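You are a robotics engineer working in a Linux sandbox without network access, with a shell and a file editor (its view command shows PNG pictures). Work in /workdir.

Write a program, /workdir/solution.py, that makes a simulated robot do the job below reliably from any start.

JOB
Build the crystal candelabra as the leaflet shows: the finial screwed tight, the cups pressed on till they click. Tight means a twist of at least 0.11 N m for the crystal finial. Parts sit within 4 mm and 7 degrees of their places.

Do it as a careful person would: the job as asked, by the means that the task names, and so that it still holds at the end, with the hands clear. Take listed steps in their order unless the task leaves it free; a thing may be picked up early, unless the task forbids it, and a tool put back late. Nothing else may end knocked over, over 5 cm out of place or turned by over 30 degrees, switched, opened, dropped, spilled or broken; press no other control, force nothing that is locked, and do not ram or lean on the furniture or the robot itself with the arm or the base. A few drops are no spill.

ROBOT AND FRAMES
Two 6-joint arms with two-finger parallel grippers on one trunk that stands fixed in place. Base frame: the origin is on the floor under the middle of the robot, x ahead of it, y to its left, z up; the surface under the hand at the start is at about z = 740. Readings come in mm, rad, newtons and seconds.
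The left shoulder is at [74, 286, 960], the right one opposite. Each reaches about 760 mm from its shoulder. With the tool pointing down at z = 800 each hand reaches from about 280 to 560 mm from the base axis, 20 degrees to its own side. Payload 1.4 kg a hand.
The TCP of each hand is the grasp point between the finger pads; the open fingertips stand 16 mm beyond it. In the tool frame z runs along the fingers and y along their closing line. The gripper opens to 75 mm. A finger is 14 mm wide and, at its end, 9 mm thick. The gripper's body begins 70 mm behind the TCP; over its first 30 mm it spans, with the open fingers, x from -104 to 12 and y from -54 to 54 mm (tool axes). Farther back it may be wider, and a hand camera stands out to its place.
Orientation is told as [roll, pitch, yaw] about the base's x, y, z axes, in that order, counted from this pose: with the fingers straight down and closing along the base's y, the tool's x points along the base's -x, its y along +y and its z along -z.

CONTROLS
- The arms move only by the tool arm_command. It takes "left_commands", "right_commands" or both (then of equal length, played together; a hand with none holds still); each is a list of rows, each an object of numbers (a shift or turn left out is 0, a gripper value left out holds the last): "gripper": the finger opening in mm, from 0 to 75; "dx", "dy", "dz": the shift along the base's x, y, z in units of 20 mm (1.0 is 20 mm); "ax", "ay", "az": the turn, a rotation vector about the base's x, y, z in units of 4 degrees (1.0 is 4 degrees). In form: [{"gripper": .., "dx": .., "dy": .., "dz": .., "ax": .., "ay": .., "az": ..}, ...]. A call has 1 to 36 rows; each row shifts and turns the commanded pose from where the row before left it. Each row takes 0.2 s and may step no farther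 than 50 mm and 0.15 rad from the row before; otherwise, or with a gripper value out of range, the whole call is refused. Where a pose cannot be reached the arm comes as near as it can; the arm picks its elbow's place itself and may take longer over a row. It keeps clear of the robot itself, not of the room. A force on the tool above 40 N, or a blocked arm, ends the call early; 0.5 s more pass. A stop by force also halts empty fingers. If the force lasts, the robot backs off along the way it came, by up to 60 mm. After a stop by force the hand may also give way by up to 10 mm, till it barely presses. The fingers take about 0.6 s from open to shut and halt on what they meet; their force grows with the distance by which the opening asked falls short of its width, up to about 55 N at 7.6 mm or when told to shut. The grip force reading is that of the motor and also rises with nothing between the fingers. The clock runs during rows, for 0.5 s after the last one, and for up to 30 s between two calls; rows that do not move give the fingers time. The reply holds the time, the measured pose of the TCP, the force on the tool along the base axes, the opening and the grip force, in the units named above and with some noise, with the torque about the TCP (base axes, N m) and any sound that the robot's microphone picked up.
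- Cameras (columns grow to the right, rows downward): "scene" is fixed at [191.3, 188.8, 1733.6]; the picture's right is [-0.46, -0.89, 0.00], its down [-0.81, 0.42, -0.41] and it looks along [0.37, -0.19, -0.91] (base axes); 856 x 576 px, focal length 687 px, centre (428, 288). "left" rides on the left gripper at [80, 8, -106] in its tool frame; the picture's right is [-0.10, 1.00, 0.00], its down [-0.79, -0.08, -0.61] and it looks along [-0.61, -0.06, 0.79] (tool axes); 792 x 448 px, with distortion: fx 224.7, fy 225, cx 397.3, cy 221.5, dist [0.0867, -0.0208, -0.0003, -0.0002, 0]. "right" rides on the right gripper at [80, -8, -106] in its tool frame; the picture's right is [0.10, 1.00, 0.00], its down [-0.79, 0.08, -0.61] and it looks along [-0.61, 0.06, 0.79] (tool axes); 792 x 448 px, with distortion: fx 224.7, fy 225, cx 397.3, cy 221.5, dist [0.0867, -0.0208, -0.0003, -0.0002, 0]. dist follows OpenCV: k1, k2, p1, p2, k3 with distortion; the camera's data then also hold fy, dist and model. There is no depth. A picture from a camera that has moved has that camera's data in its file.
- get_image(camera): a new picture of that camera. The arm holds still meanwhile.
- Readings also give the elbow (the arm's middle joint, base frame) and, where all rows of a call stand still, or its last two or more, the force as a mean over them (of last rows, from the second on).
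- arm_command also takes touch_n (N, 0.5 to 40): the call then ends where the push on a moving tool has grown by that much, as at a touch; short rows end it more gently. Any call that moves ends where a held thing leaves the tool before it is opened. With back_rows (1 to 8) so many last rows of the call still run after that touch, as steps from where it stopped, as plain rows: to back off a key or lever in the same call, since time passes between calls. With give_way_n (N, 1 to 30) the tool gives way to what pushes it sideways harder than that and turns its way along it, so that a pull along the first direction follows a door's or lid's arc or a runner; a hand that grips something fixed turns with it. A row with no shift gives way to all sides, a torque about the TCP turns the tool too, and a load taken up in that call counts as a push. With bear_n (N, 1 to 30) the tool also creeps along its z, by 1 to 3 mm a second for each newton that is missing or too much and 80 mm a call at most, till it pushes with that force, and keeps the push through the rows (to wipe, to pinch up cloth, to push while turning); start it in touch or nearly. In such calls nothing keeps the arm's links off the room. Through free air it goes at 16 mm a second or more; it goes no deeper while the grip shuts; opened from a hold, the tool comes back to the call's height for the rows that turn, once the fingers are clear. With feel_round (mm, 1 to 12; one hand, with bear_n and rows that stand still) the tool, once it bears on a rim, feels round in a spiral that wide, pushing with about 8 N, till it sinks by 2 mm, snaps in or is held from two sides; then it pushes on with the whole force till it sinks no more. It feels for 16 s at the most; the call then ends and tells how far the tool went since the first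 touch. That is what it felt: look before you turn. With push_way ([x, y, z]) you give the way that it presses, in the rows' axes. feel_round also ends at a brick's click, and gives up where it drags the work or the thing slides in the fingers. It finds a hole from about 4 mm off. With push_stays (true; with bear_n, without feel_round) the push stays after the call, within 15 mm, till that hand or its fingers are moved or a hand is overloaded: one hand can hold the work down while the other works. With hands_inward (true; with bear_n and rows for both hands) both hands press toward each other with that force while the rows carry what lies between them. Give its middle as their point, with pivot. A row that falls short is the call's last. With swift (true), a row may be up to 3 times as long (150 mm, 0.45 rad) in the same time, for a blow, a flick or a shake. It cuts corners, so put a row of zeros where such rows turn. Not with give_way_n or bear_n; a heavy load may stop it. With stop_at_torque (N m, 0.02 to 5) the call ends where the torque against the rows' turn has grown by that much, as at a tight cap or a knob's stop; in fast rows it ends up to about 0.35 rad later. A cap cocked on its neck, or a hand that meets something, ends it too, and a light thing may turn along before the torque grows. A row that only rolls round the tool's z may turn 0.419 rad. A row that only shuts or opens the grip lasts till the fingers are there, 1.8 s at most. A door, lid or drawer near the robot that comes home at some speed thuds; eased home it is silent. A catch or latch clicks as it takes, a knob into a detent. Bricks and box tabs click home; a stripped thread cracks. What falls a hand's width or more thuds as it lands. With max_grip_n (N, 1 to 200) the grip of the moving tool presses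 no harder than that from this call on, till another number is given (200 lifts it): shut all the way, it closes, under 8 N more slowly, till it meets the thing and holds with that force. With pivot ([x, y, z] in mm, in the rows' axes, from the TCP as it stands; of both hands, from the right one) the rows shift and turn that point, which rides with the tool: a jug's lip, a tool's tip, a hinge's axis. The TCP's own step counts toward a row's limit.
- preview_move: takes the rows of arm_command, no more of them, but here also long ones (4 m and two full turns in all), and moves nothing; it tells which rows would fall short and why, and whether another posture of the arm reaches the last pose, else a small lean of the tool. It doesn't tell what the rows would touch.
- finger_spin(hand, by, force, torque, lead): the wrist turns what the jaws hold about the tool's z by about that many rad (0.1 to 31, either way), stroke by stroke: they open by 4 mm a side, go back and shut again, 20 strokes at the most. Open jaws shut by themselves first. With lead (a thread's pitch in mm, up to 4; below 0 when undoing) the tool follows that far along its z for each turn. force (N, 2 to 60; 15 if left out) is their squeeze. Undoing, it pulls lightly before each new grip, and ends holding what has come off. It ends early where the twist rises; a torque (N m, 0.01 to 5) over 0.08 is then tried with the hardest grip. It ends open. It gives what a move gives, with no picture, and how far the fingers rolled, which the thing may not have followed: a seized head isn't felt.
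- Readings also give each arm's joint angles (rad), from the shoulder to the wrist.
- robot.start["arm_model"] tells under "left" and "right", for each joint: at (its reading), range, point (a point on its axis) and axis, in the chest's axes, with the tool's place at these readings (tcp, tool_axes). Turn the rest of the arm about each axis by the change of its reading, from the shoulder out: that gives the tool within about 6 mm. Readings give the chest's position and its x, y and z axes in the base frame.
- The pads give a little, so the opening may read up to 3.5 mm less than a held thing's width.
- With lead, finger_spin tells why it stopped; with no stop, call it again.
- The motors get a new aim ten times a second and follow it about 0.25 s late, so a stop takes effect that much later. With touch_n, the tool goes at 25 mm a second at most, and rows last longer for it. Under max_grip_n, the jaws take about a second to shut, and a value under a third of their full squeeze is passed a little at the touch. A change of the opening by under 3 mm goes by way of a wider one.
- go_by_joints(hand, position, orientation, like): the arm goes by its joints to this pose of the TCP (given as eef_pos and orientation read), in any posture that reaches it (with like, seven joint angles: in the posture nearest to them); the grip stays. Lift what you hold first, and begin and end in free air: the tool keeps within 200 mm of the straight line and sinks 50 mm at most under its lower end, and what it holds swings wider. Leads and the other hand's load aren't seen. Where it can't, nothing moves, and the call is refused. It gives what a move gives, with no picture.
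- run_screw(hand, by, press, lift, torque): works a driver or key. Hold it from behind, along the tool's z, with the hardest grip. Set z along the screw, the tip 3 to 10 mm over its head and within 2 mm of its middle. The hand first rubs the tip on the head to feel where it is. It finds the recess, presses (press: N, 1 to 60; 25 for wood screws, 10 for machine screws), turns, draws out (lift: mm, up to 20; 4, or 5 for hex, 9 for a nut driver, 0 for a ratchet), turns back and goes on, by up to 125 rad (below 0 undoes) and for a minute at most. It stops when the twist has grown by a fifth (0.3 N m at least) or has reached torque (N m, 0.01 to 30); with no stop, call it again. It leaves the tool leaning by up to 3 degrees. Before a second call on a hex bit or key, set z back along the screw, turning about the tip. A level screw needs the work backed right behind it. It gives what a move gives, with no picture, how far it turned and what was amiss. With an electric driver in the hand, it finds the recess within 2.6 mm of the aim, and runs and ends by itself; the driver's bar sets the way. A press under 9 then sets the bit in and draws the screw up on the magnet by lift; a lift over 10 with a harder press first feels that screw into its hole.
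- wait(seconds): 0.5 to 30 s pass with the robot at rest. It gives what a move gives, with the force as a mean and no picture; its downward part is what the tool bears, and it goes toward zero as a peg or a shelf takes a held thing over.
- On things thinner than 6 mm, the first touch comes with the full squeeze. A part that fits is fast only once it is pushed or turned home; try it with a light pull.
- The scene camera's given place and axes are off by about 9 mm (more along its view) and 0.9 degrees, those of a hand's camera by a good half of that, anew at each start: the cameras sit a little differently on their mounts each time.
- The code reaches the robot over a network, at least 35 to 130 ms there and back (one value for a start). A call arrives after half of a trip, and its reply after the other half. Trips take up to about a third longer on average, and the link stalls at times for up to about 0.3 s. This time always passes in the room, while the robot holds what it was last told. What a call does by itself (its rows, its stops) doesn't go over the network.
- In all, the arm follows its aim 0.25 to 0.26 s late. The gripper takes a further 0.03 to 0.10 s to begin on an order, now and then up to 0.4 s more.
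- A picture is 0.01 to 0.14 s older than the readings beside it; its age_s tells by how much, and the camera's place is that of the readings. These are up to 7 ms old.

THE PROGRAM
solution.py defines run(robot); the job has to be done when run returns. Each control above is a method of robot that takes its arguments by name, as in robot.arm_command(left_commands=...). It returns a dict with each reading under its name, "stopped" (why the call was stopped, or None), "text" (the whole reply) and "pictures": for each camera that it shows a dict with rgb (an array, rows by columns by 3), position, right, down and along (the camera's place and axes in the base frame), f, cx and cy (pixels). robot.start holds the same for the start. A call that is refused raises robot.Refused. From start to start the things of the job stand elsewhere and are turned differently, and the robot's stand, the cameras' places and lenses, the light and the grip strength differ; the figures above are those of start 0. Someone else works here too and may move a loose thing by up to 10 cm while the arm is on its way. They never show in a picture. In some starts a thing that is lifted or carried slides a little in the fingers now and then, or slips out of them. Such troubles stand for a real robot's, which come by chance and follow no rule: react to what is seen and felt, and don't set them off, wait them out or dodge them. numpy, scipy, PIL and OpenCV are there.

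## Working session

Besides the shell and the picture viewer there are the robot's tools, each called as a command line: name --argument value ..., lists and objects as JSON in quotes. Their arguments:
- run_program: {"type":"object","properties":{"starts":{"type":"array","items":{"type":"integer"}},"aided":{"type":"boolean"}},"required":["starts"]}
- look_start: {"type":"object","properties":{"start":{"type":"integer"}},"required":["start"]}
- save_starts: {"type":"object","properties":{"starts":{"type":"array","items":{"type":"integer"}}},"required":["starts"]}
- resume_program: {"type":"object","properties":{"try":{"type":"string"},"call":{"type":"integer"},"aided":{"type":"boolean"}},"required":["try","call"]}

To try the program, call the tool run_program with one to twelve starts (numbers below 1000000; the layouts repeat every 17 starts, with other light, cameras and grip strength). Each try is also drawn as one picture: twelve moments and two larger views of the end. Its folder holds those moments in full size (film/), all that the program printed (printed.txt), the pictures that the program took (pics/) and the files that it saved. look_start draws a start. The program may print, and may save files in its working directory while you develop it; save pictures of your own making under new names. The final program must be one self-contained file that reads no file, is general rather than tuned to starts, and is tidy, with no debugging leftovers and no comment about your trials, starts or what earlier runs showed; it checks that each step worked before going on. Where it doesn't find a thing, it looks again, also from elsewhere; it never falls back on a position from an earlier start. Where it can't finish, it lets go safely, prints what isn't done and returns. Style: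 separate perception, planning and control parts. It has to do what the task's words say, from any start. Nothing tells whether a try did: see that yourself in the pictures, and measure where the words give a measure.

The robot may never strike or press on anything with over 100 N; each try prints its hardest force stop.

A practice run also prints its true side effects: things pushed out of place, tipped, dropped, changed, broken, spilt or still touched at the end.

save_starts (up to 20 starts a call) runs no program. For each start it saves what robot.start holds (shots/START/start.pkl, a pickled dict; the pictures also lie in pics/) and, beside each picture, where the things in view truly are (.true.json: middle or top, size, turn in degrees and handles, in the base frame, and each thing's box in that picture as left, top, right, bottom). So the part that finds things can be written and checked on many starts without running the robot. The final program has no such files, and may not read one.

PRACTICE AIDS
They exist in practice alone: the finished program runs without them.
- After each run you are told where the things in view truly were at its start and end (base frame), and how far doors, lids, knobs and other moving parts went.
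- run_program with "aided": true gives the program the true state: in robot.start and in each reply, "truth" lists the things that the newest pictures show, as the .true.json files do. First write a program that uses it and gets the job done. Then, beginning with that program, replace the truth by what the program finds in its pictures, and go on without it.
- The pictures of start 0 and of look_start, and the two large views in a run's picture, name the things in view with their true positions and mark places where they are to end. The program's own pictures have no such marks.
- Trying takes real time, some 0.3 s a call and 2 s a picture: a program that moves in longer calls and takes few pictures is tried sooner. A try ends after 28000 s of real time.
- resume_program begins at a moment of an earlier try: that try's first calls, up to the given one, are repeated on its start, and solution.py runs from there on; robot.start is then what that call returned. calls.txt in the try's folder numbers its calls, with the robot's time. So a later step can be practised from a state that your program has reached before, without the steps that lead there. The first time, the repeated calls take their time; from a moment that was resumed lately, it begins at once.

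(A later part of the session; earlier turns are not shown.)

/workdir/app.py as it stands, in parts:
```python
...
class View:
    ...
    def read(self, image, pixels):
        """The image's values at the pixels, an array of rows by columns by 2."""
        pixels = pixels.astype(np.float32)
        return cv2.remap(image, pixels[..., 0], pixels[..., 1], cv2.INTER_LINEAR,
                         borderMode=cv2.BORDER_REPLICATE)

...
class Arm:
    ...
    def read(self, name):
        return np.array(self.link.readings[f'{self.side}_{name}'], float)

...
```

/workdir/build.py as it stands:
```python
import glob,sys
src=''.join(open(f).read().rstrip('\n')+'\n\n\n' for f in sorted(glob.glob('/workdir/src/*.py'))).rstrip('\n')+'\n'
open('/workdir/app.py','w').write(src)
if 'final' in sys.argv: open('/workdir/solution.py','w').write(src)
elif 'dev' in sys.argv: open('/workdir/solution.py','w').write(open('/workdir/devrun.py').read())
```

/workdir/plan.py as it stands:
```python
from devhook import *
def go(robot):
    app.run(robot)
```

```bash
cd /workdir; cat src/60_control.py
```

```text
# ========================================================================== control


class Resistance(Trouble):
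    """A turn has ended at the torque that was asked for."""


class Link:
    """The robot, its latest readings, whether it has heard a click, and if its arms came near."""

    def __init__(self, robot):
        self.robot, self.readings = robot, robot.start
        self.clicked, self.near_misses = False, 0

    def _take(self, reply):
        self.readings = reply
        self.near_misses += 'other arm' in reply['text']
        self.clicked |= any(line.startswith('heard') and ('snap' in line or 'click' in line)
                            for line in reply['text'].split('\n'))

    def command(self, **arguments):
        """Returns why the move ended early or fell short, if it did."""
        try:
            self._take(self.robot.arm_command(**arguments))
        except self.robot.Refused as refusal:
            raise Trouble(f'the robot refused a move: {refusal}')
        short = [line for line in self.readings['text'].split('\n') if 'out of reach' in line]
        return self.readings['stopped'] or ' '.join(short)

    def wait(self, seconds):
        self._take(self.robot.wait(seconds=seconds))

    def picture(self, camera):
        return self.robot.get_image(camera=camera)['pictures'][camera]


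class Arm:
    """One arm. It takes true poses in the scene's frame and allows for its own errors."""

    MAX_ROWS, ROW_KEYS = 36, ('dx', 'dy', 'dz', 'ax', 'ay', 'az')
    ROW_UNITS = np.repeat([20, 4 * DEG], 3)
    STIFFNESS = np.array([80.0, 80, 80, 10, 10, 10])
    FRICTION_LAG = np.array([3.5, 8.5, 7, 10, 3, 3]) / 1000

    def __init__(self, link, side):
        self.link, self.side = link, side
        self.chain = Chain(link.readings, side)
        self.shoulder = self.chain.points[0]
        self.deviation = Deviation(self.chain)
        self.aim, self.lead = self.reading, np.zeros(6)
        picture = link.readings['pictures'][side]
        axes = turn(rotvec_of(np.array([picture[key] for key in ('right', 'down', 'along')]).T))
        self.gripper = Gripper(side, self.reading, pose(picture['position'], axes))

    def read(self, name):
        return np.array(self.link.readings[f'{self.side}_{name}'], float)

    @property
    def reading(self):
        return pose(self.read('eef_pos'),
                    Rotation.from_euler('xyz', self.read('orientation')).as_matrix() @ FINGERS_DOWN)

    @property
    def angles(self):
        return self.read('joint angles')[self.chain.used]

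    @property
    def width(self):
        return float(self.read('width'))

    def refresh(self):
        self.gripper.world = stepped(self.reading, self.deviation.at(self.angles)[0])
        self.gripper.open_to(self.width)

    def doubt(self):
        return 1.5 * self.deviation.at(self.angles)[1] + freedom(0.7, 0.15, 0.15)

    def learn(self):
        """Takes the gripper's present pose as what a picture has shown."""
        self.deviation.learn(self.angles, difference(self.gripper.world, self.reading),
                             self.gripper.doubt)

    def forget(self):
        self.deviation = Deviation(self.chain)

    def _solve(self, hand):
        """The reading and the joint angles at which the hand truly has that pose."""
        angles = self.angles
        for _ in range(2):
            reading = stepped(hand, -self.deviation.at(angles)[0])
            solved = self.chain.solve(reading, angles)
            if solved is None:
                return reading, None
            angles = solved
        return stepped(hand, -self.deviation.at(angles)[0]), angles

    def margin(self, hand):
        """How much room the joints have with the hand in that pose; negative if out of reach."""
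        reading = stepped(hand, -difference(self.gripper.world, self.reading))
        angles = self.chain.solve(reading, self.angles)
        return -1.0 if angles is None else self.chain.margin(angles)

    def skin(self, hand, opening=None):
        """Points on the hand and the forearm, with the hand in that pose."""
        points = place(hand, self.gripper.skin(self.width if opening is None else opening))
        angles = self._solve(hand)[1]
        if angles is None:
            return points
        elbow, wrist = self.chain.forward(angles)[2][2:4]
        return np.vstack([points, tube(elbow, wrist, 50).skin()])

    def _joint_step(self, angles, change):
        return difference(self.chain.forward(angles + change)[0], self.chain.forward(angles)[0])

    def _windup(self, angles, push):
        """How far the joints' aims must lead for the hand to push straight down with that force."""
        return -push / 1000 * self.chain.forward(angles)[1][2] / self.STIFFNESS

    def spring(self, push):
        """The step by which the aim must lead for the hand to push down with that force."""
        return self._joint_step(self.angles, self._windup(self.angles, push))

    def _track_play(self, last_steps, motion):
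        """Keeps up with how far each joint's aim leads it, and with the flanks of the backlash."""
        jacobian, deviation = self.chain.forward(self.angles)[1], self.deviation
        for change in np.linalg.solve(jacobian, last_steps.T).T:
            self.lead = np.clip(self.lead + change, -self.FRICTION_LAG, self.FRICTION_LAG)
        if np.linalg.norm(motion[:3]) < 12 and np.linalg.norm(motion[3:]) < 2 * DEG:
            change = np.linalg.solve(jacobian[:3, :3], motion[:3])
            deviation.flanks = np.clip(deviation.flanks + change / deviation.BACKLASH, -1, 1)
        else:
            deviation.flanks = (self.lead / self.FRICTION_LAG)[:3]

    def play(self, aims, grip=None, **options):
        """Sends one row for each aim."""
        while aims:
            batch, aims = aims[:self.MAX_ROWS], aims[self.MAX_ROWS:]
            steps = np.array([difference(b, a) for a, b in zip([self.aim] + batch, batch)])
            rows = [dict(zip(self.ROW_KEYS, row)) for row in (steps / self.ROW_UNITS).tolist()]
            if grip is not None:
                rows[0]['gripper'] = float(np.clip(grip, 0, FULL_OPENING))
            before = self.reading
            stopped = self.link.command(**{f'{self.side}_commands': rows}, **options)
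            self._track_play(steps[-4:], difference(self.reading, before))
            self.aim = self.reading if stopped else batch[-1]
            self.refresh()
            if stopped:
                raise (Resistance if 'torque grew' in stopped else Trouble)(
                    f'the {self.side} hand stopped: {stopped}')

    def move(self, poses, pace=30.0, grip=None, push=0.0, corners=False, **options):
        """Goes through the poses by at most pace a row, aiming ahead by what friction holds back.

        Push is the downward force to exert on the way. With corners, it halts at each pose.
        """
        aims, before = [self.aim], self.angles
        for hand in poses:
            reading, angles = self._solve(hand)
            if angles is not None:
                lag = np.clip(angles - before, -self.FRICTION_LAG, self.FRICTION_LAG)
                lead = self._joint_step(angles, lag + self._windup(angles, push))
                reading = stepped(reading, lead)
                before = angles
            aims += aims[-1:] * (corners and len(aims) > 1) + between(aims[-1], reading, pace)
        if len(aims) > 3:
            aims.insert(-1, stepped(aims[-2], 0.7 * difference(aims[-1], aims[-2])))
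            aims.insert(1, stepped(aims[0], 0.3 * difference(aims[1], aims[0])))
        self.play(aims[1:], grip, **options)

    def _stiff_rates(self, body):
        """How a body that rides on the hand shifts with each of the arm's three stiff joints."""
        jacobian = self.chain.forward(self.angles)[1][:, :3]
        return jacobian[:3] + np.cross(jacobian[3:].T, body.position - self.gripper.position).T

    def inch(self, body, shift, pace=8.0, boldness=0.6):
        """Shifts such a body a little, taking up that share of the joints' play on the way."""
        rates = self._stiff_rates(body)
        change = np.linalg.solve(rates, shift)
        worthwhile = np.abs(change) * np.linalg.norm(rates, axis=0) > 0.3
        change += boldness * worthwhile * (np.sign(change) * self.FRICTION_LAG[:3] - self.lead[:3])
        goal = stepped(self.aim, self._joint_step(self.angles, np.r_[change, 0, 0, 0]))
        self.play(between(self.aim, goal, pace) + [goal])

    def steer(self, body, goal, sideways, upwards=1.5):
        """Lets such a body glide down until it is that near the goal, working against friction.

        A joint that has overshot takes up less of its play the next time.
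        """
        origin = self.aim[:3, 3] + goal - body.position
        boldness, ways = np.full(3, 0.6), np.zeros(3)
        for _ in range(16):
            error = goal - body.position
            if np.linalg.norm(error[:2]) < sideways and abs(error[2]) < upwards:
                return
            if np.linalg.norm(self.aim[:3, 3] + error - origin) > 22:
                break
            rise = max(error[2], -3) if abs(error[2]) > upwards else min(error[2], 0)
            shift = np.r_[error[:2], rise]
            way = np.sign(np.linalg.solve(self._stiff_rates(body), shift))
            boldness[way * ways < 0] *= 0.6
            self.inch(body, shift, boldness=boldness)
            ways = way
        if np.linalg.norm((goal - body.position) / (sideways, sideways, upwards)) > 2.5:
            raise Trouble(f'the {self.side} hand does not get to its place')

    def set_grip(self, width, **options):
        self.play([self.aim], width, **options)
```

```bash
cd /workdir; cat src/70_job.py
```

```text
class Wrench:
    """A hand that turns the finial clockwise on its seat, in strokes from one yaw to another.

    Height is how far the finial is reckoned to be above its place.
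    """

    OPENING, SNUG_TORQUE, PART_STROKE = FINIAL.width + 14, 0.13, 20 * DEG

    def __init__(self, arm, seat, tilt, height, low, high):
        self.arm, self.seat, self.tilt, self.low, self.high = arm, seat, tilt, low, high
        self.height = float(np.clip(height - 1, 1, THREAD_LENGTH))

    @property
    def yaw(self):
        yaw = yaw_and_tilt(inverse(self.seat.frame()) @ self.arm.gripper.world)[0]
        middle = (self.low + self.high) / 2
        return middle + wrapped(yaw - middle)

    def pose(self, yaw):
        return self.seat.frame(self.height) @ grip_on(FINIAL, yaw, self.tilt)

    def _sweep(self, end, **options):
        yaws = np.linspace(self.yaw, end, int(abs(end - self.yaw) / 0.135) + 2)[1:]
        self.arm.move([self.pose(yaw) for yaw in yaws], 43, **options)

    def regrip(self, squeeze):
        self.arm.set_grip(self.OPENING)
        self._sweep(self.high)
        self.arm.set_grip(0, max_grip_n=squeeze)
        if abs(self.arm.width - FINIAL.width) > 5:
            raise Trouble(f'the fingers closed to {self.arm.width} mm on the finial')

    def _make_room(self, angle, squeeze):
        if self.yaw - angle < self.low:
            self.regrip(squeeze)

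    def run_down(self):
        """Makes whole strokes until the finial is near its place. The first two press a little."""
        pushes = itertools.chain([2.0, 2.0], itertools.repeat(0.0))
        while self.height > 1.0:
            self._make_room(self.PART_STROKE, 25)
            self.height -= THREAD_PITCH * (self.yaw - self.low) / (2 * np.pi)
            self._sweep(self.low, push=next(pushes))

    def feel_on(self):
        """Makes part of a stroke. Returns whether the finial began to resist."""
        self._make_room(self.PART_STROKE / 2, 25)
        try:
            self._sweep(max(self.low, self.yaw - self.PART_STROKE), stop_at_torque=self.SNUG_TORQUE)
        except Resistance:
            return True
        return False

    def force_on(self, angle, squeeze):
        """Turns on by the angle, about the axis as the hand feels it."""
        self._make_room(angle, squeeze)
        aim = self.arm.aim
        axis = self.seat.point() + aim[:3, 3] - self.arm.gripper.position
        self.arm.play(between(aim, turned(aim, -UP * angle, axis), 20))


class Handler:
    """Moves the hands about the scene: to look, to take a part and to set it down again."""

    def __init__(self, robot):
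        self.link = Link(robot)
        self.arms = [Arm(self.link, side) for side in ('left', 'right')]
        self.scene = Scene(self.link, self.arms)
        self.worker, self.tours = self.arms[0], 0

    def other(self, arm):
        return next(other for other in self.arms if other is not arm)

    def held_by(self, arm):
        return next((thing for thing in self.scene.things if thing.parent is arm.gripper), None)

    def space(self, arm, opening=None, leave=()):
        """The room that the hand has with the other arm where it is now."""
        other = self.other(arm)
        return Space(self.scene, arm, opening, leave, other.skin(other.gripper.world))

    def travel(self, arm, goal, grip=None, ask_way=True):
        """Moves the hand through free air, once the other one has made way if need be."""
        if grip is None and (np.abs(difference(goal, arm.gripper.world)) < freedom(9, 2, 2)).all():
            return
        try:
            way = choose_route(self.space(arm, max(grip or 0, arm.width)), goal)
        except Trouble:
            if not ask_way:
                raise
            self.park(self.other(arm), ask_way=False)
            way = choose_route(self.space(arm, max(grip or 0, arm.width)), goal)
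        part = self.held_by(arm)
        arm.move(way, 26 if part else 40, grip, -part.kind.weight if part else 0, corners=True)

    def park(self, arm, ask_way=True):
        self.travel(arm, park_pose(arm), ask_way=ask_way)

    def approach(self, arm, poses, grip=None):
        """Goes to the first of the poses, with the other hand clear of them all."""
        space = self.space(arm, grip, leave=self.scene.things)
        if min(space.clearance(hand) for hand in poses) < 20:
            self.park(self.other(arm))
        self.travel(arm, poses[0], grip)

    def watch(self, worker, poses, opening, points):
        """Sends the other hand to where its camera sees the points."""
        watcher = self.other(worker)
        hand = choose_watch_pose(self.scene, watcher, worker, poses, opening, points)
        self.travel(watcher, hand, FULL_OPENING if watcher.width < 70 else None)

    def get_bearings(self):
        """Calibrates the cameras on the fingers and finds the mat, if need be from other places."""
        pictures = self.link.readings['pictures']
        for attempt in range(4):
            views = [View(pictures[arm.side], arm.gripper.camera) for arm in self.arms]
            fits = [calibrate_mount(arm.gripper, [view]) for arm, view in zip(self.arms, views)]
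            if min(fits) > 0.5 - 0.05 * attempt and self.scene.find_mat(views):
                return
            for arm in self.arms:
                arm.move([turned(park_pose(arm), (0, 6 * DEG * attempt, 0))], grip=FULL_OPENING)
            pictures = {arm.side: self.link.picture(arm.side) for arm in self.arms}
        raise Impasse('the fingers and the mat are not made out')

    def search(self):
        """Looks over the mat from one place after another, until nothing is missing."""
        for least in (0.42, 0.36, 0.33, Scene.SEEN):
            views = []
            for arm in self.arms:
                for hand in lookouts(self.scene, arm, self.tours):
                    self.travel(arm, hand, None if self.held_by(arm) else 20)
                    views.append(self.scene.snapshot(arm))
            self.scene.take_stock(views, least, fallen=bool(self.scene.upset) or self.tours > 3)
            self.tours += 1
            if not self.scene.missing:
                return

    def confirm(self, outlines, things, least=0):
        """Raises trouble where one of the things does not get at least that verdict."""
        for thing in things:
            if thing in self.scene.things and verdict(outlines, thing) < least:
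                self.scene.lose(thing)
                raise Trouble(f'the {thing.name} is not seen where it was')

    def observe(self, part, slip, arms=None):
        """Looks how the part lies in the hand or on its seat, and how the candelabra stands.

        Slip is how far the part may be from where it is thought to be. Returns the verdict on it.
        """
        foot, crown = self.scene.foot, self.scene.crown
        loose = {foot: freedom(1, 0.25, lift=0),
                 part: freedom(slip, 0.3 * slip, slip if part.kind.yaw_period else 0)}
        if crown.parent is foot and part is not crown:
            loose[crown] = freedom(0.4, 0.4, 2)
        guesses = {part: slips_of(part)} if is_held(part) else None
        outlines = self.scene.look(arms or self.arms, loose, guesses=guesses)
        self.confirm(outlines, [thing for thing in loose if thing is not part and arms is None])
        return verdict(outlines, part)

    def locate(self, arm, part):
        """Takes a close look at a part that is about to be taken."""
        kind, lying = part.kind, abs(part.world[2, 2]) < 0.97
        slack = freedom(4, 0, 6 if lying else 3 if kind.yaw_period else 0,
                        lift=3 if part.parent in (self.scene.foot, self.scene.crown) else 0)
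        guesses = None
        if part.parent is None and len(kind.rests) > 1 and part in self.scene.upset:
            guesses = {part: topplings_of(part)}
        outlines = self.scene.look([arm], {part: slack}, (16, 8, 3), guesses)
        self.confirm(outlines, [self.scene.crown] if self.scene.foot in part.lineage() else [])
        self.confirm(outlines, [part], least=1)

    def plan_taking(self, parts):
        """A way to take one of the parts. Where there is none, their places are doubted."""
        taking = choose_taking(self.scene, parts)
        if taking is None:
            for part in parts:
                self.scene.lose(part)
            raise Trouble(f'no hand can take the {parts[0].name}')
        return taking

    def close_on(self, arm, part):
        """Shuts the fingers, which stand round the part."""
        arm.set_grip(0, max_grip_n=part.kind.squeeze)
        if abs(arm.width - part.kind.width) > 5:
            self.scene.lose(part)
            raise Trouble(f'the fingers closed to {arm.width} mm on the {part.name}')
        part.rest_on(arm.gripper, centred(inverse(arm.gripper.world) @ part.world, part.kind))

    def grasp(self, taking):
        """Brings a hand to a part and closes it."""
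        arm, part = taking.arm, taking.part
        self.worker = arm
        self.approach(arm, taking.poses, taking.opening)
        self.locate(arm, part)
        if part.kind in BEADS and taking.frame[:3, 2] @ part.world[:3, 2] < 0:
            part.world = part.kind.flipped(part.world)
        if np.linalg.norm(difference(part.world, taking.frame) * np.repeat([1, 40], 3)) > 12:
            raise Trouble(f'the {part.name} has been moved')
        grip = part.world @ taking.grip
        arm.move([shifted(grip, 35 * taking.way_out), raised(grip, 6)], 14)
        arm.steer(arm.gripper, grip[:3, 3], 1.8, 1.8)
        self.close_on(arm, part)

    def pick_up(self, taking):
        arm, part = taking.arm, taking.part
        lift = (25 + part.kind.sunk * (part.parent is not None)) / max(taking.way_out[2], 0.5)
        self.grasp(taking)
        arm.move([shifted(arm.gripper.world, taking.way_out * lift)], 10, push=-part.kind.weight)
        if self.observe(part, 2.5, [arm]) < 0:
            raise Trouble(f'the {part.name} is not seen in the hand')
        return part

    def set_down(self, arm):
        """Puts what the hand holds on the mat. It is sought anew, for it may settle either way."""
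        part = self.held_by(arm)
        if part is None:
            return
        high, low = choose_set_down(self.scene, arm, part)
        self.approach(arm, [high, low])
        self.observe(part, 2.5, [arm])
        low = raised(low, max(0, self.scene.level + 1 - part.kind.lowest(low @ part.local)))
        arm.move([low], 8, push=-part.kind.weight)
        arm.set_grip(part.kind.width + 12)
        self.scene.lose(part)
        arm.move([drawn_back(low, 45)], 16)

    def has_clicked(self, part, seat):
        near = np.linalg.norm(part.position - seat.point()) < 12
        return part.kind is CUP and near and self.link.clicked

    def withdraw(self, seat):
        """Gets the working hand clear after a step has failed, with its part if it still has it."""
        arm = self.worker
        self.link.wait(0.5)
        arm.refresh()
        part = self.held_by(arm)
        if part and self.has_clicked(part, seat):
            self.scene.assign(part, seat)
            part.fixed = True
        elif part and arm.width > 0.4 * part.kind.width:
            rise = seat.depth + HOVER - seat.height_of(part)
            if rise > 0 and np.hypot(*unplace(seat.frame(), part.position)[:2]) < 15:
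                arm.move([raised(arm.gripper.world, rise)], 8, push=-part.kind.weight)
            return
        elif part:
            self.scene.lose(part)
        if arm.width < seat.kind.width + 8:
            arm.set_grip(seat.kind.width + 12)
        space = self.space(arm)
        if space.clearance(arm.gripper.world) < 15 or space.height(arm.gripper.world) < 35:
            arm.move([drawn_back(arm.gripper.world, 45)], 16)


# ========================================================================== the job


class Builder(Handler):
    """Takes the leaflet's steps one by one, checks each, and tries again what did not work."""

    TRIES_A_STEP, TRIES_IN_ALL = 9, 70

    def __init__(self, robot):
        super().__init__(robot)
        self.seat = self.scene.seats[0]

    def build(self):
        """Fills the seats in their order. The mat is looked over before and once more after."""
        self.get_bearings()
        failures = 0
        for _ in range(self.TRIES_IN_ALL):
            try:
                if failures:
                    self.recover(failures)
                elif not self.tours or not self.scene.unfinished():
                    self.search()
                if not self.scene.unfinished():
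                    return
                self.seat = self.scene.unfinished()[0]
                self.complete(self.seat)
                failures = 0
            except Trouble as trouble:
                print(f'A step did not work: {trouble}.')
                failures += 1
                if failures == self.TRIES_A_STEP:
                    break
        raise Impasse('too many steps did not work')

    def recover(self, failures):
        """Clears up after a failed step. After several, the part is taken afresh."""
        self.withdraw(self.seat)
        if failures % 4 == 0:
            self.set_down(self.worker)
        if self.scene.missing or failures % 3 == 0:
            self.search()

    def complete(self, seat):
        """Brings a part to the seat, unless one sits there loosely, and makes it fast."""
        if seat.bearer not in self.scene.things:
            raise Impasse(f'the {seat.bearer.name} is not found')
        part, self.link.clicked = self.scene.occupant(seat), False
        if part:
            self.grasp(self.plan_taking([part]))
        else:
            part = self.fetch(seat)
            self.link.clicked = False
            self.align(self.worker, part, seat)
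            self.enter(self.worker, part, seat)
        finish = {CUP: self.press, FINIAL: self.tighten}.get(seat.kind, self.slide)
        finish(self.worker, part, seat)
        self.let_go(self.worker, part, seat)

    def spares(self, kind):
        if not self.scene.spares(kind):
            self.search()
        if not self.scene.spares(kind):
            raise Impasse(f'no {kind.name} is found')
        return self.scene.spares(kind)

    def fetch(self, seat):
        """Carries a part over the seat. One that is held amiss is set down and taken anew."""
        for _ in range(5):
            part = (self.held_by(self.worker)
                    or self.pick_up(self.plan_taking(self.spares(seat.kind))))
            arm = self.worker
            space = seating_space(self.scene, arm, part, seat)
            poses = part.kind is seat.kind and choose_seating(space, seat, inverse(part.local))[1]
            if poses:
                mouth = np.array([seat.point(seat.depth + height) + 8 * heading(angle)
                                  for height in np.linspace(-10, 25, 8) for angle in range(6)])
                passed = [poses[0], *poses[-2:], arm.gripper.world]
                self.watch(arm, passed, part.kind.width + 12, mouth)
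                self.travel(arm, poses[0])
                return part
            self.set_down(arm)
            self.search()
        raise Trouble(f'no grip on the {seat.kind.name} suits its place')

    def align(self, arm, part, seat):
        """Brings the part that the hand holds to just over where it enters its seat."""
        if self.observe(part, 2.5) < 1:
            raise Trouble(f'the {part.name} is not seen in the hand')
        goal = carrying(arm.gripper.world, part, seat.frame(seat.depth + 13))
        arm.move([goal], 8, push=-part.kind.weight)
        arm.steer(part, seat.point(seat.depth + 7), 2, 2.5)
        if self.observe(part, 1) < 1:
            raise Trouble(f'the {part.name} is not seen in the hand')

    def enter(self, arm, part, seat):
        """Lowers the part into the mouth of its seat. On the rim, it lightly feels round."""
        arm.steer(part, seat.point(seat.depth + 3), 0.6, 2.2)
        offsets = [np.zeros(3)] * 8 + [(1.4 + 0.08 * k) * heading(0.55 * k) for k in range(20)]
        for k, offset in enumerate(offsets):
            sideways = (seat.point(seat.depth) + offset - part.position) * (1, 1, 0)
            arm.inch(part, sideways - 3 * UP * (k < 6), boldness=0.5)
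            if seat.height_of(part) < seat.depth - 3.5 or self.has_clicked(part, seat):
                return
        raise Trouble(f'the {part.name} does not enter')

    def slide(self, arm, part, seat):
        """Lowers the part that has entered its seat as far as the hand can go along."""
        low, start = release_height(seat, inverse(part.local)), seat.height_of(part)
        for height in np.linspace(start, low, int(np.ceil(max(start - low, 0) / 32)) + 1)[1:]:
            goal = carrying(arm.gripper.world, part, seat.frame(height))
            arm.move([goal], 7, push=-part.kind.weight)
            if seat.height_of(part) > height + 9:
                break

    def press(self, arm, part, seat):
        """Presses a cup on its pin until it clicks. Between tries it settles in open fingers."""
        for _ in range(2):
            rest = arm.aim
            for push in (3, 6, 9):
                arm.play(between(arm.aim, stepped(rest, arm.spring(push)), 8))
                if self.link.clicked and push > 5:
                    break
            arm.play(between(arm.aim, rest, 14))
            if self.link.clicked:
                part.fixed = True
                return
            arm.set_grip(CUP.width + 7)
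            part.rest_on(seat.bearer, raised(seat.local, 1.5))
            self.close_on(arm, part)
        raise Trouble('the cup does not click')

    def tighten(self, arm, part, seat):
        """Turns the finial down stroke by stroke, until the whole candelabra turns along.

        The felt holds the foot with about twice the twist that the finial needs. A hand that lies
        too flat to turn the finial leaves it loose on the rod, to be taken anew.
        """
        tilt, height = yaw_and_tilt(inverse(part.local))[1], seat.height_of(part)
        if tilt > 52 * DEG:
            part.rest_on(seat.bearer, raised(seat.local, THREAD_LENGTH))
            return
        self.scene.assign(part, seat)
        space = Space(self.scene, arm, Wrench.OPENING, [part])
        wrench = Wrench(arm, seat, tilt, height, *stroke_range(space, seat, tilt))
        poses = [wrench.pose(yaw) for yaw in np.linspace(wrench.low, wrench.high, 13)]
        self.watch(arm, poses, Wrench.OPENING, place(self.scene.crown.world, CROWN.skin[::40]))
        wrench.run_down()
        for _ in range(int(2 * np.pi * (THREAD_LENGTH + 1) / THREAD_PITCH / Wrench.PART_STROKE)):
            resists = wrench.feel_on()
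            if (self.crown_turn(arm) > 2.5 * DEG or resists) and self.cinch(wrench):
                part.fixed = True
                return
        raise Trouble('the finial does not get tight')

    def crown_turn(self, worker):
        """Has the other hand look how far the crown has turned clockwise since it was last seen."""
        foot, crown, before = self.scene.foot, self.scene.crown, self.scene.crown.local
        guesses = [before @ upright(0, 0, 0, -yaw * DEG) for yaw in (8, 16, 24)]
        loose = {foot: freedom(2, 0.25, lift=0), crown: freedom(0.3, 0.3, 4)}
        self.scene.look([self.other(worker)], loose, guesses={crown: guesses})
        return wrapped(yaw_of(before) - yaw_of(crown.local), CROWN.yaw_period)

    def cinch(self, wrench):
        """Turns on in small steps with a firm grip. Tells whether the crown has gone along."""
        wrench.regrip(40)
        self.crown_turn(wrench.arm)
        twist = 0.0
        for _ in range(15):
            wrench.force_on(3.5 * DEG, 40)
            twist += self.crown_turn(wrench.arm)
            if twist > 3.5 * DEG:
                return True
        return False

    def let_go(self, arm, part, seat):
        arm.set_grip(part.kind.width + 12)
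        self.scene.assign(part, seat)
        arm.move([drawn_back(arm.gripper.world, 45)], 16)
        if self.observe(part, 1.5) < 1 and not part.fixed:
            self.scene.lose(part)
            raise Trouble(f'the {part.name} is not seen in its place')

    def stand_down(self):
        """Lets go of whatever a hand still has, and takes both hands clear of the work."""
        if self.scene.mat is None:
            return
        steps = [(self.park, self.worker), (self.park, self.other(self.worker))]
        if self.scene.unfinished():
            steps = [(self.withdraw, self.seat), (self.set_down, self.worker)] + steps
        for step, argument in steps:
            try:
                step(argument)
            except Trouble as trouble:
                print(f'While clearing away: {trouble}.')


def run(robot):
    builder = Builder(robot)
    try:
        builder.build()
    except Impasse as impasse:
        print(f'Stopping: {impasse}.')
    builder.stand_down()
    left = [seat.kind.name for seat in builder.scene.unfinished()]
    print('Not done: ' + ', '.join(left) + '.' if left else 'The candelabra is built.')
```

```bash
cd /workdir; python3 build.py final; awk 'length>100' solution.py | wc -l; cat > unused.py <<'E'
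import ast,re,sys
s=open('/workdir/app.py').read(); t=ast.parse(s)
names=set()
for n in ast.walk(t):
    if isinstance(n,(ast.FunctionDef,ast.ClassDef)): names.add(n.name)
    if isinstance(n,ast.Name) and isinstance(n.ctx,ast.Store): names.add(n.id)
    if isinstance(n,ast.Attribute) and isinstance(n.ctx,ast.Store): names.add(n.attr)
    if isinstance(n,ast.arg): names.add(n.arg)
print([n for n in sorted(names) if len(re.findall(r'\b'+n+r'\b',s))<2])
for f in ast.walk(t):
    if isinstance(f,ast.FunctionDef):
        st={n.id for n in ast.walk(f) if isinstance(n,ast.Name) and isinstance(n.ctx,ast.Store)}|{a.arg for a in f.args.args}
        ld={n.id for n in ast.walk(f) if isinstance(n,ast.Name) and isinstance(n.ctx,ast.Load)}
        u=st-ld-{'_','self'}
        if u: print(f.name,u)
E
python3 unused.py; grep -n "truth\|open(\|import " solution.py; cat devrun.py; cat devhook.py
```

```text
0
[]
outline {'eye'}
8:import itertools
10:import cv2
11:import numpy as np
12:from scipy.spatial import ConvexHull
13:from scipy.spatial.transform import Rotation
import sys,os,pickle,time,json,traceback,glob
sys.path.insert(0,'/workdir')
import numpy as np
import app, devhook
def run(robot):
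    devhook.main(robot)
import os,pickle,time,json,traceback,glob,sys
import numpy as np, cv2
import app
from app import *
np.set_printoptions(precision=1,suppress=True,linewidth=200)
U=np.r_[1,1,1,DEG,DEG,DEG]
S=dict(pics={},calls=0,truth=None,looks=0,b=None,t0=time.time())
LOG=None
def log(*a):
    print(*a,file=LOG,flush=True)
def say(*a):
    print(*a); log('##',*a)
app.print=say
S['aim']={}
_play=Arm.play
def play(self,aims,*a,**k):
    S['aim'][self.side]=aims[-1]; return _play(self,aims,*a,**k)
Arm.play=play
class Spy:
    def __init__(s,r): s.r=r; s.start=r.start; s.Refused=r.Refused; S['truth']=r.start.get('truth')
    def __getattr__(s,name):
        f=getattr(s.r,name)
        def call(**k):
            rep=f(**k); S['calls']+=1
            if rep.get('truth'): S['truth']=rep['truth']
            if name!='get_image':
                for h in('left','right'):
                    if h+'_commands' in k or k.get('hand')==h or name=='wait':
                        rows=k.get(h+'_commands',[]); d=np.array([[r.get(x,0) for x in('dx','dy','dz','ax','ay','az')] for r in rows]).reshape(-1,6).sum(0)*np.repeat([20,4],3)
                        arm=[a for a in S['b'].arms if a.side==h][0] if S['b'] else None
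                        rd=pose(rep[h+'_eef_pos'],Rotation.from_euler('xyz',rep[h+'_orientation']).as_matrix()@FINGERS_DOWN)
                        log(f"{S['calls']} t{rep['t']} {h[0]} n{len(rows)} d{d} at{rd[:3,3]} lag{difference(rd,S['aim'].get(h,rd))/U} F{rep[h+'_contact_force']} T{rep[h+'_ft_torque']} w{rep[h+'_width']} g{rep[h+'_grip_force']}",{a:b for a,b in k.items() if 'commands' not in a} or '',rep['stopped'] or '',[l for l in rep['text'].split('\n') if not l.startswith(('t:','left_','right_','chest')) and 'joints allow' not in l] or '')
                S.setdefault('replies',[]).append((S['calls'],k,{a:b for a,b in rep.items() if a!='pictures'}))
            return rep
        return call
def paint(o,k=2):
    im=cv2.resize(o.view.rgb.astype(np.uint8),None,fx=k,fy=k,interpolation=cv2.INTER_CUBIC)
    pts,e,w=o.misfit(.6)
    for (u,v),ww in zip(o.view.project(pts),w): cv2.circle(im,(int((u+.5)*k*8-4),int((v+.5)*k*8-4)),7,(0,255,0) if ww>.4 else (255,60,60),-1,cv2.LINE_AA,3)
    return im[::-1,::-1]
KEY={'foot':'foot','crown':'crown'}
def true_err(body,foot):
    T=S['truth']
    if not T or foot is None: return ''
    f=[t for t in T if 'foot' in t['name']]; c=[t for t in T if body.name in t['name']]
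    if not f or not c: return ''
    mine=place(body.world,UP*body.kind.height/2)-place(foot.world,UP*90)
    t=min(c,key=lambda t:np.linalg.norm(np.subtract(t['centre'],f[0]['centre'])-mine))
    return f"err{mine-np.subtract(t['centre'],f[0]['centre'])} true{t['centre']} tilt{t['tilt']} yaw{t['yaw']}"
def dump(obj,path):
    b=S['b']; r=b.link.robot; rd=b.link.readings; b.link.robot=None; b.link.readings={k:v for k,v in rd.items() if k!='pictures'}
    class P(pickle.Pickler):
        def persistent_id(s,o):
            if isinstance(o,Kind): return [k for k,v in vars(app).items() if v is o][0]
            if isinstance(o,(Lathe,Hull)):
                for k,v in vars(app).items():
                    if isinstance(v,Kind) and any(o is x for x in v.solids): return (k,[o is x for x in v.solids].index(True))
    with open(path,'wb') as f: P(f).dump(obj)
    b.link.robot=r; b.link.readings=rd
def load(path):
    class Q(pickle.Unpickler):
        def find_class(s,m,n): return type('Stance',(),{}) if n=='Stance' else super().find_class(m,n)
        def persistent_load(s,p):
            if isinstance(p,str): return getattr(app,p)
            L=getattr(app,p[0]).solids; return L[min(p[1],len(L)-1)]
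    obj=Q(open(path,'rb')).load()
    b=obj[0] if isinstance(obj,tuple) else obj
    if 'kit' not in b.scene.__dict__:
        sc=b.scene; old=sc.__dict__.pop('things'); sc.kit=list(old); sc.missing=[]; sc.refuted=[]
        for k in (FOOT,RACK)+LEAFLET_ORDER:
            for _ in range(k.count-sum(t.kind is k for t in old)): sc.kit.append(k.body(np.eye(4))); sc.missing.append(sc.kit[-1])
        sc.kit.sort(key=lambda t:((FOOT,RACK)+LEAFLET_ORDER).index(t.kind))
        sc.foot,sc.rack,sc.crown=(next(t for t in sc.kit if t.kind is k) for k in (FOOT,RACK,CROWN))
        sc.seats,sc.holes=leaflet_seats(sc.foot,sc.crown),rack_holes(sc.rack); b.worker=b.arms[1]; b.tours=1; b.seat=sc.seats[0]
        for t in sc.kit: t.fixed=t.kind in (FINIAL,CUP) and t.parent in (sc.foot,sc.crown)
    for t in b.scene.kit: t.solids=list(t.kind.solids)
    b.scene.__dict__.setdefault('upset',set()); b.link.__dict__.setdefault('clicked',False); b.link.__dict__.setdefault('near_misses',0)
    return obj
_look=Scene.look; _pic=Link.picture
def picture(self,c):
    p=_pic(self,c); S['pics'][c]=dict(p); return p
def look(self,arms,loose=None,*a,**k):
    S['looks']+=1; n=S['looks']; S['pics']={}; pred=[x.gripper.world for x in arms]; before={b:b.local.copy() for b in loose or {}}; t=time.process_time()
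    dump((S['b'],arms,loose,a,k,S['truth']),f'looks/{n:03d}.pkl')
    out=_look(self,arms,loose,*a,**k); t=time.process_time()-t
    for c,p in S['pics'].items(): p['rgb']=cv2.imencode('.png',p['rgb'],[cv2.IMWRITE_PNG_COMPRESSION,1])[1]
    pickle.dump((S['pics'],S['truth']),open(f'looks/{n:03d}.pics','wb'))
    cv2.imwrite(f'looks/{n:03d}.jpg',np.vstack([paint(o) for o in out])[...,::-1],[cv2.IMWRITE_JPEG_QUALITY,88])
    log(f"  LOOK {n} cpu{t:.1f}",*[f"{x.side[0]} q{o.misfit(.6)[2].mean():.2f}/{len(o.points)} d{difference(x.gripper.world,p)/U}" for x,o,p in zip(arms,out,pred)])
    foot=self.foot if self.foot in self.things else None
    low=[f"{t.name.split()[-1]}@{t.position[0]:.0f},{t.position[1]:.0f}:{mean_support(out,t):.2f}/{sum(o.support(t)[1] for o in out)}" for t in self.things if verdict(out,t)<1 and sum(o.support(t)[1] for o in out)>=16]
    if low: log('     LOW',*low)
    for b in loose or {}:
        par=b.parent.world if b.parent else np.eye(4)
        log(f"     {b.name}",*[f"{o.support(b)[0]:.2f}/{o.support(b)[1]}" for o in out],f"moved{difference(b.world,par@before[b])/U} +-{b.doubt/U} at{b.position} lean{lean_of(b.world)/DEG:.1f}",true_err(b,foot) if b is not foot else [ (t['centre'],t['yaw'],t['tilt']) for t in S['truth'] or [] if 'foot' in t['name']])
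    return out
def checkpoint(name):
    dump(S['b'],f"state_{S['calls']}_{name}.pkl"); say('checkpoint',name,'call',S['calls'],'t',S['b'].link.readings['t'],'real',round(time.time()-S['t0']))
def resume(robot,run,call):
    f=glob.glob(f'/workdir/runs/{run:03d}_*/state_{call}_*.pkl')[0]; b=load(f); b.link.robot=robot; S['calls']=call; S['b']=b
    if 'left_eef_pos' in robot.start: b.link.readings=robot.start
    b.link.heard=[]
    for a in b.arms:
        d=a.deviation
        if 'flanks' not in d.__dict__:
            import scipy.linalg
            d.flanks=np.zeros(3); d.state=np.r_[d.BACKLASH,d.state]; d.covariance=scipy.linalg.block_diag(np.diag(d.LASTING[:3]**2),d.covariance)
    return b
def main(robot):
    global LOG
    LOG=open('dev.log','w'); os.makedirs('looks',exist_ok=True); Scene.look=look; Link.picture=picture; S['t0']=time.time()
    g={}; exec(open('/workdir/plan.py').read(),g)
    try: g['go'](Spy(robot))
    except Exception: say(traceback.format_exc())
    finally:
        pickle.dump(S.get('replies',[]),open('replies.pkl','wb'))
        if S['b']: checkpoint('end')

def wrap(cls,name,pre=None,post=None):
    f=getattr(cls,name)
    def g(self,*a,**k):
        if pre: pre(self,*a,**k)
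        r=f(self,*a,**k)
        if post: post(self,r,*a,**k)
        return r
    setattr(cls,name,g)
def _init(self,r,*a): S['b']=self
wrap(Builder,'__init__',post=_init)
def _fill(self,r,seat):
    dump(self,f"state_{S['calls']}_{seat.kind.name.split()[-1]}.pkl")
    log('##',seat.kind.name.split()[-1],self.worker.side[0],f"t{S.get('tilt',0):.0f} c{S['calls']} {self.link.readings['t']:.0f}s in{S.get('in')}")
wrap(Builder,'complete',post=_fill)
def _stock(self,r,views,least,fallen): log('## stock',[t.name for t in self.missing],[(t.name.split()[-1],t.position.round().tolist(),round(lean_of(t.world)/DEG)) for t in S['missing'] if t not in self.missing])
def _stock0(self,views,least,fallen):
    S['missing']=list(self.missing); keep=[(v.rgb,v.colours) for v in views]
    for v in views: v.rgb=v.rgb.astype(np.uint8); v.colours=None
    dump((S['b'],views,least,fallen,S['truth']),f"looks/stock_{S['calls']}.pkl")
    for v,k in zip(views,keep): v.rgb,v.colours=k
wrap(Scene,'take_stock',_stock0,_stock)
def _e0(self,arm,part,seat): S['in']=S['calls']; S['tilt']=yaw_and_tilt(inverse(part.local))[1]/DEG; log('## enter')
def _e1(self,r,arm,part,seat): S['in']=S['calls']-S['in']; log('## entered',part.position-seat.point(seat.depth))
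wrap(Builder,'enter',_e0,_e1)
wrap(Builder,'recover',pre=lambda self,n:dump(self,f"state_{S['calls']}_trouble.pkl"))
wrap(Handler,'locate',pre=lambda self,arm,part:log('## pick',part.name,part.position,'lean',round(lean_of(part.world)/DEG),arm.side,np.degrees(yaw_and_tilt(arm.gripper.world))))
wrap(Handler,'set_down',pre=lambda self,arm:self.held_by(arm) and say('set down',self.held_by(arm).name,'held at',round(yaw_and_tilt(inverse(self.held_by(arm).local))[1]/DEG)))
wrap(Builder,'crown_turn',post=lambda self,r,*a,**k:log('## twist',round(r/DEG,1)))
wrap(Scene,'follow',pre=lambda self,v,t:S.update(was=t.position.copy()),post=lambda self,r,v,t:(say if r and np.linalg.norm(S['was']-t.position)>8 else log)('follow',t.name,S['was'],r,t.position))

# ---- deliberate drops for practice
def let_fall(arm,aims,share,*a,**k):
    n=max(1,int(round(share*len(aims)))); b=S['b']; part=b.held_by(arm)
    steps=[difference(q,p)/np.repeat([20,4*DEG],3) for p,q in zip([arm.aim]+aims,aims)][:n+2]
    rows=[dict(zip(('dx','dy','dz','ax','ay','az'),map(float,s))) for s in steps]
    rows[min(n,len(rows)-1)]['gripper']=float(part.kind.width+9)
    b.link.command(**{arm.side+'_commands':rows}); b.link.command(**{arm.side+'_commands':[{'gripper':0.0}]})
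    arm.aim=aims[len(rows)-1]; arm.refresh(); say('LET FALL',part.name,arm.gripper.position)
    b.link.readings=dict(b.link.readings,text=b.link.readings['text']+'\nthe held thing left the tool')
    raise Trouble('the held thing left the tool (practice)')
def arm_falls(when):
    """when: dict kind -> list of shares (or None) for successive carries"""
    inner=Arm.play; _travel=Handler.travel
    def travel(self,arm,*a,**k):
        p=self.held_by(arm); S['fall']=when[p.kind].pop(0) if p and when.get(p.kind) else None
        S['faller']=arm
        try: return _travel(self,arm,*a,**k)
        finally: S['fall']=None
    def play(self,aims,*a,**k):
        if S.get('fall') is not None and self is S['faller']: return let_fall(self,aims,S['fall'])
        return inner(self,aims,*a,**k)
    Handler.travel=travel; Arm.play=play
def all_truth():
    return S.setdefault('all',{})

def teleport(arm,hand):
    reading,angles=arm._solve(hand); assert angles is not None
    rd=arm.link.readings=dict(arm.link.readings); s=arm.side
    rd[s+'_eef_pos']=reading[:3,3]; rd[s+'_orientation']=Rotation.from_matrix(reading[:3,:3]@FINGERS_DOWN).as_euler('xyz')
    q=np.array(rd[s+'_joint angles'],float); q[arm.chain.used]=angles; rd[s+'_joint angles']=q; arm.aim=reading; arm.refresh()
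def revive(views):
    for v in views: v.rgb=v.rgb.astype(np.float32); v.colours=v._classify()
    return views
```

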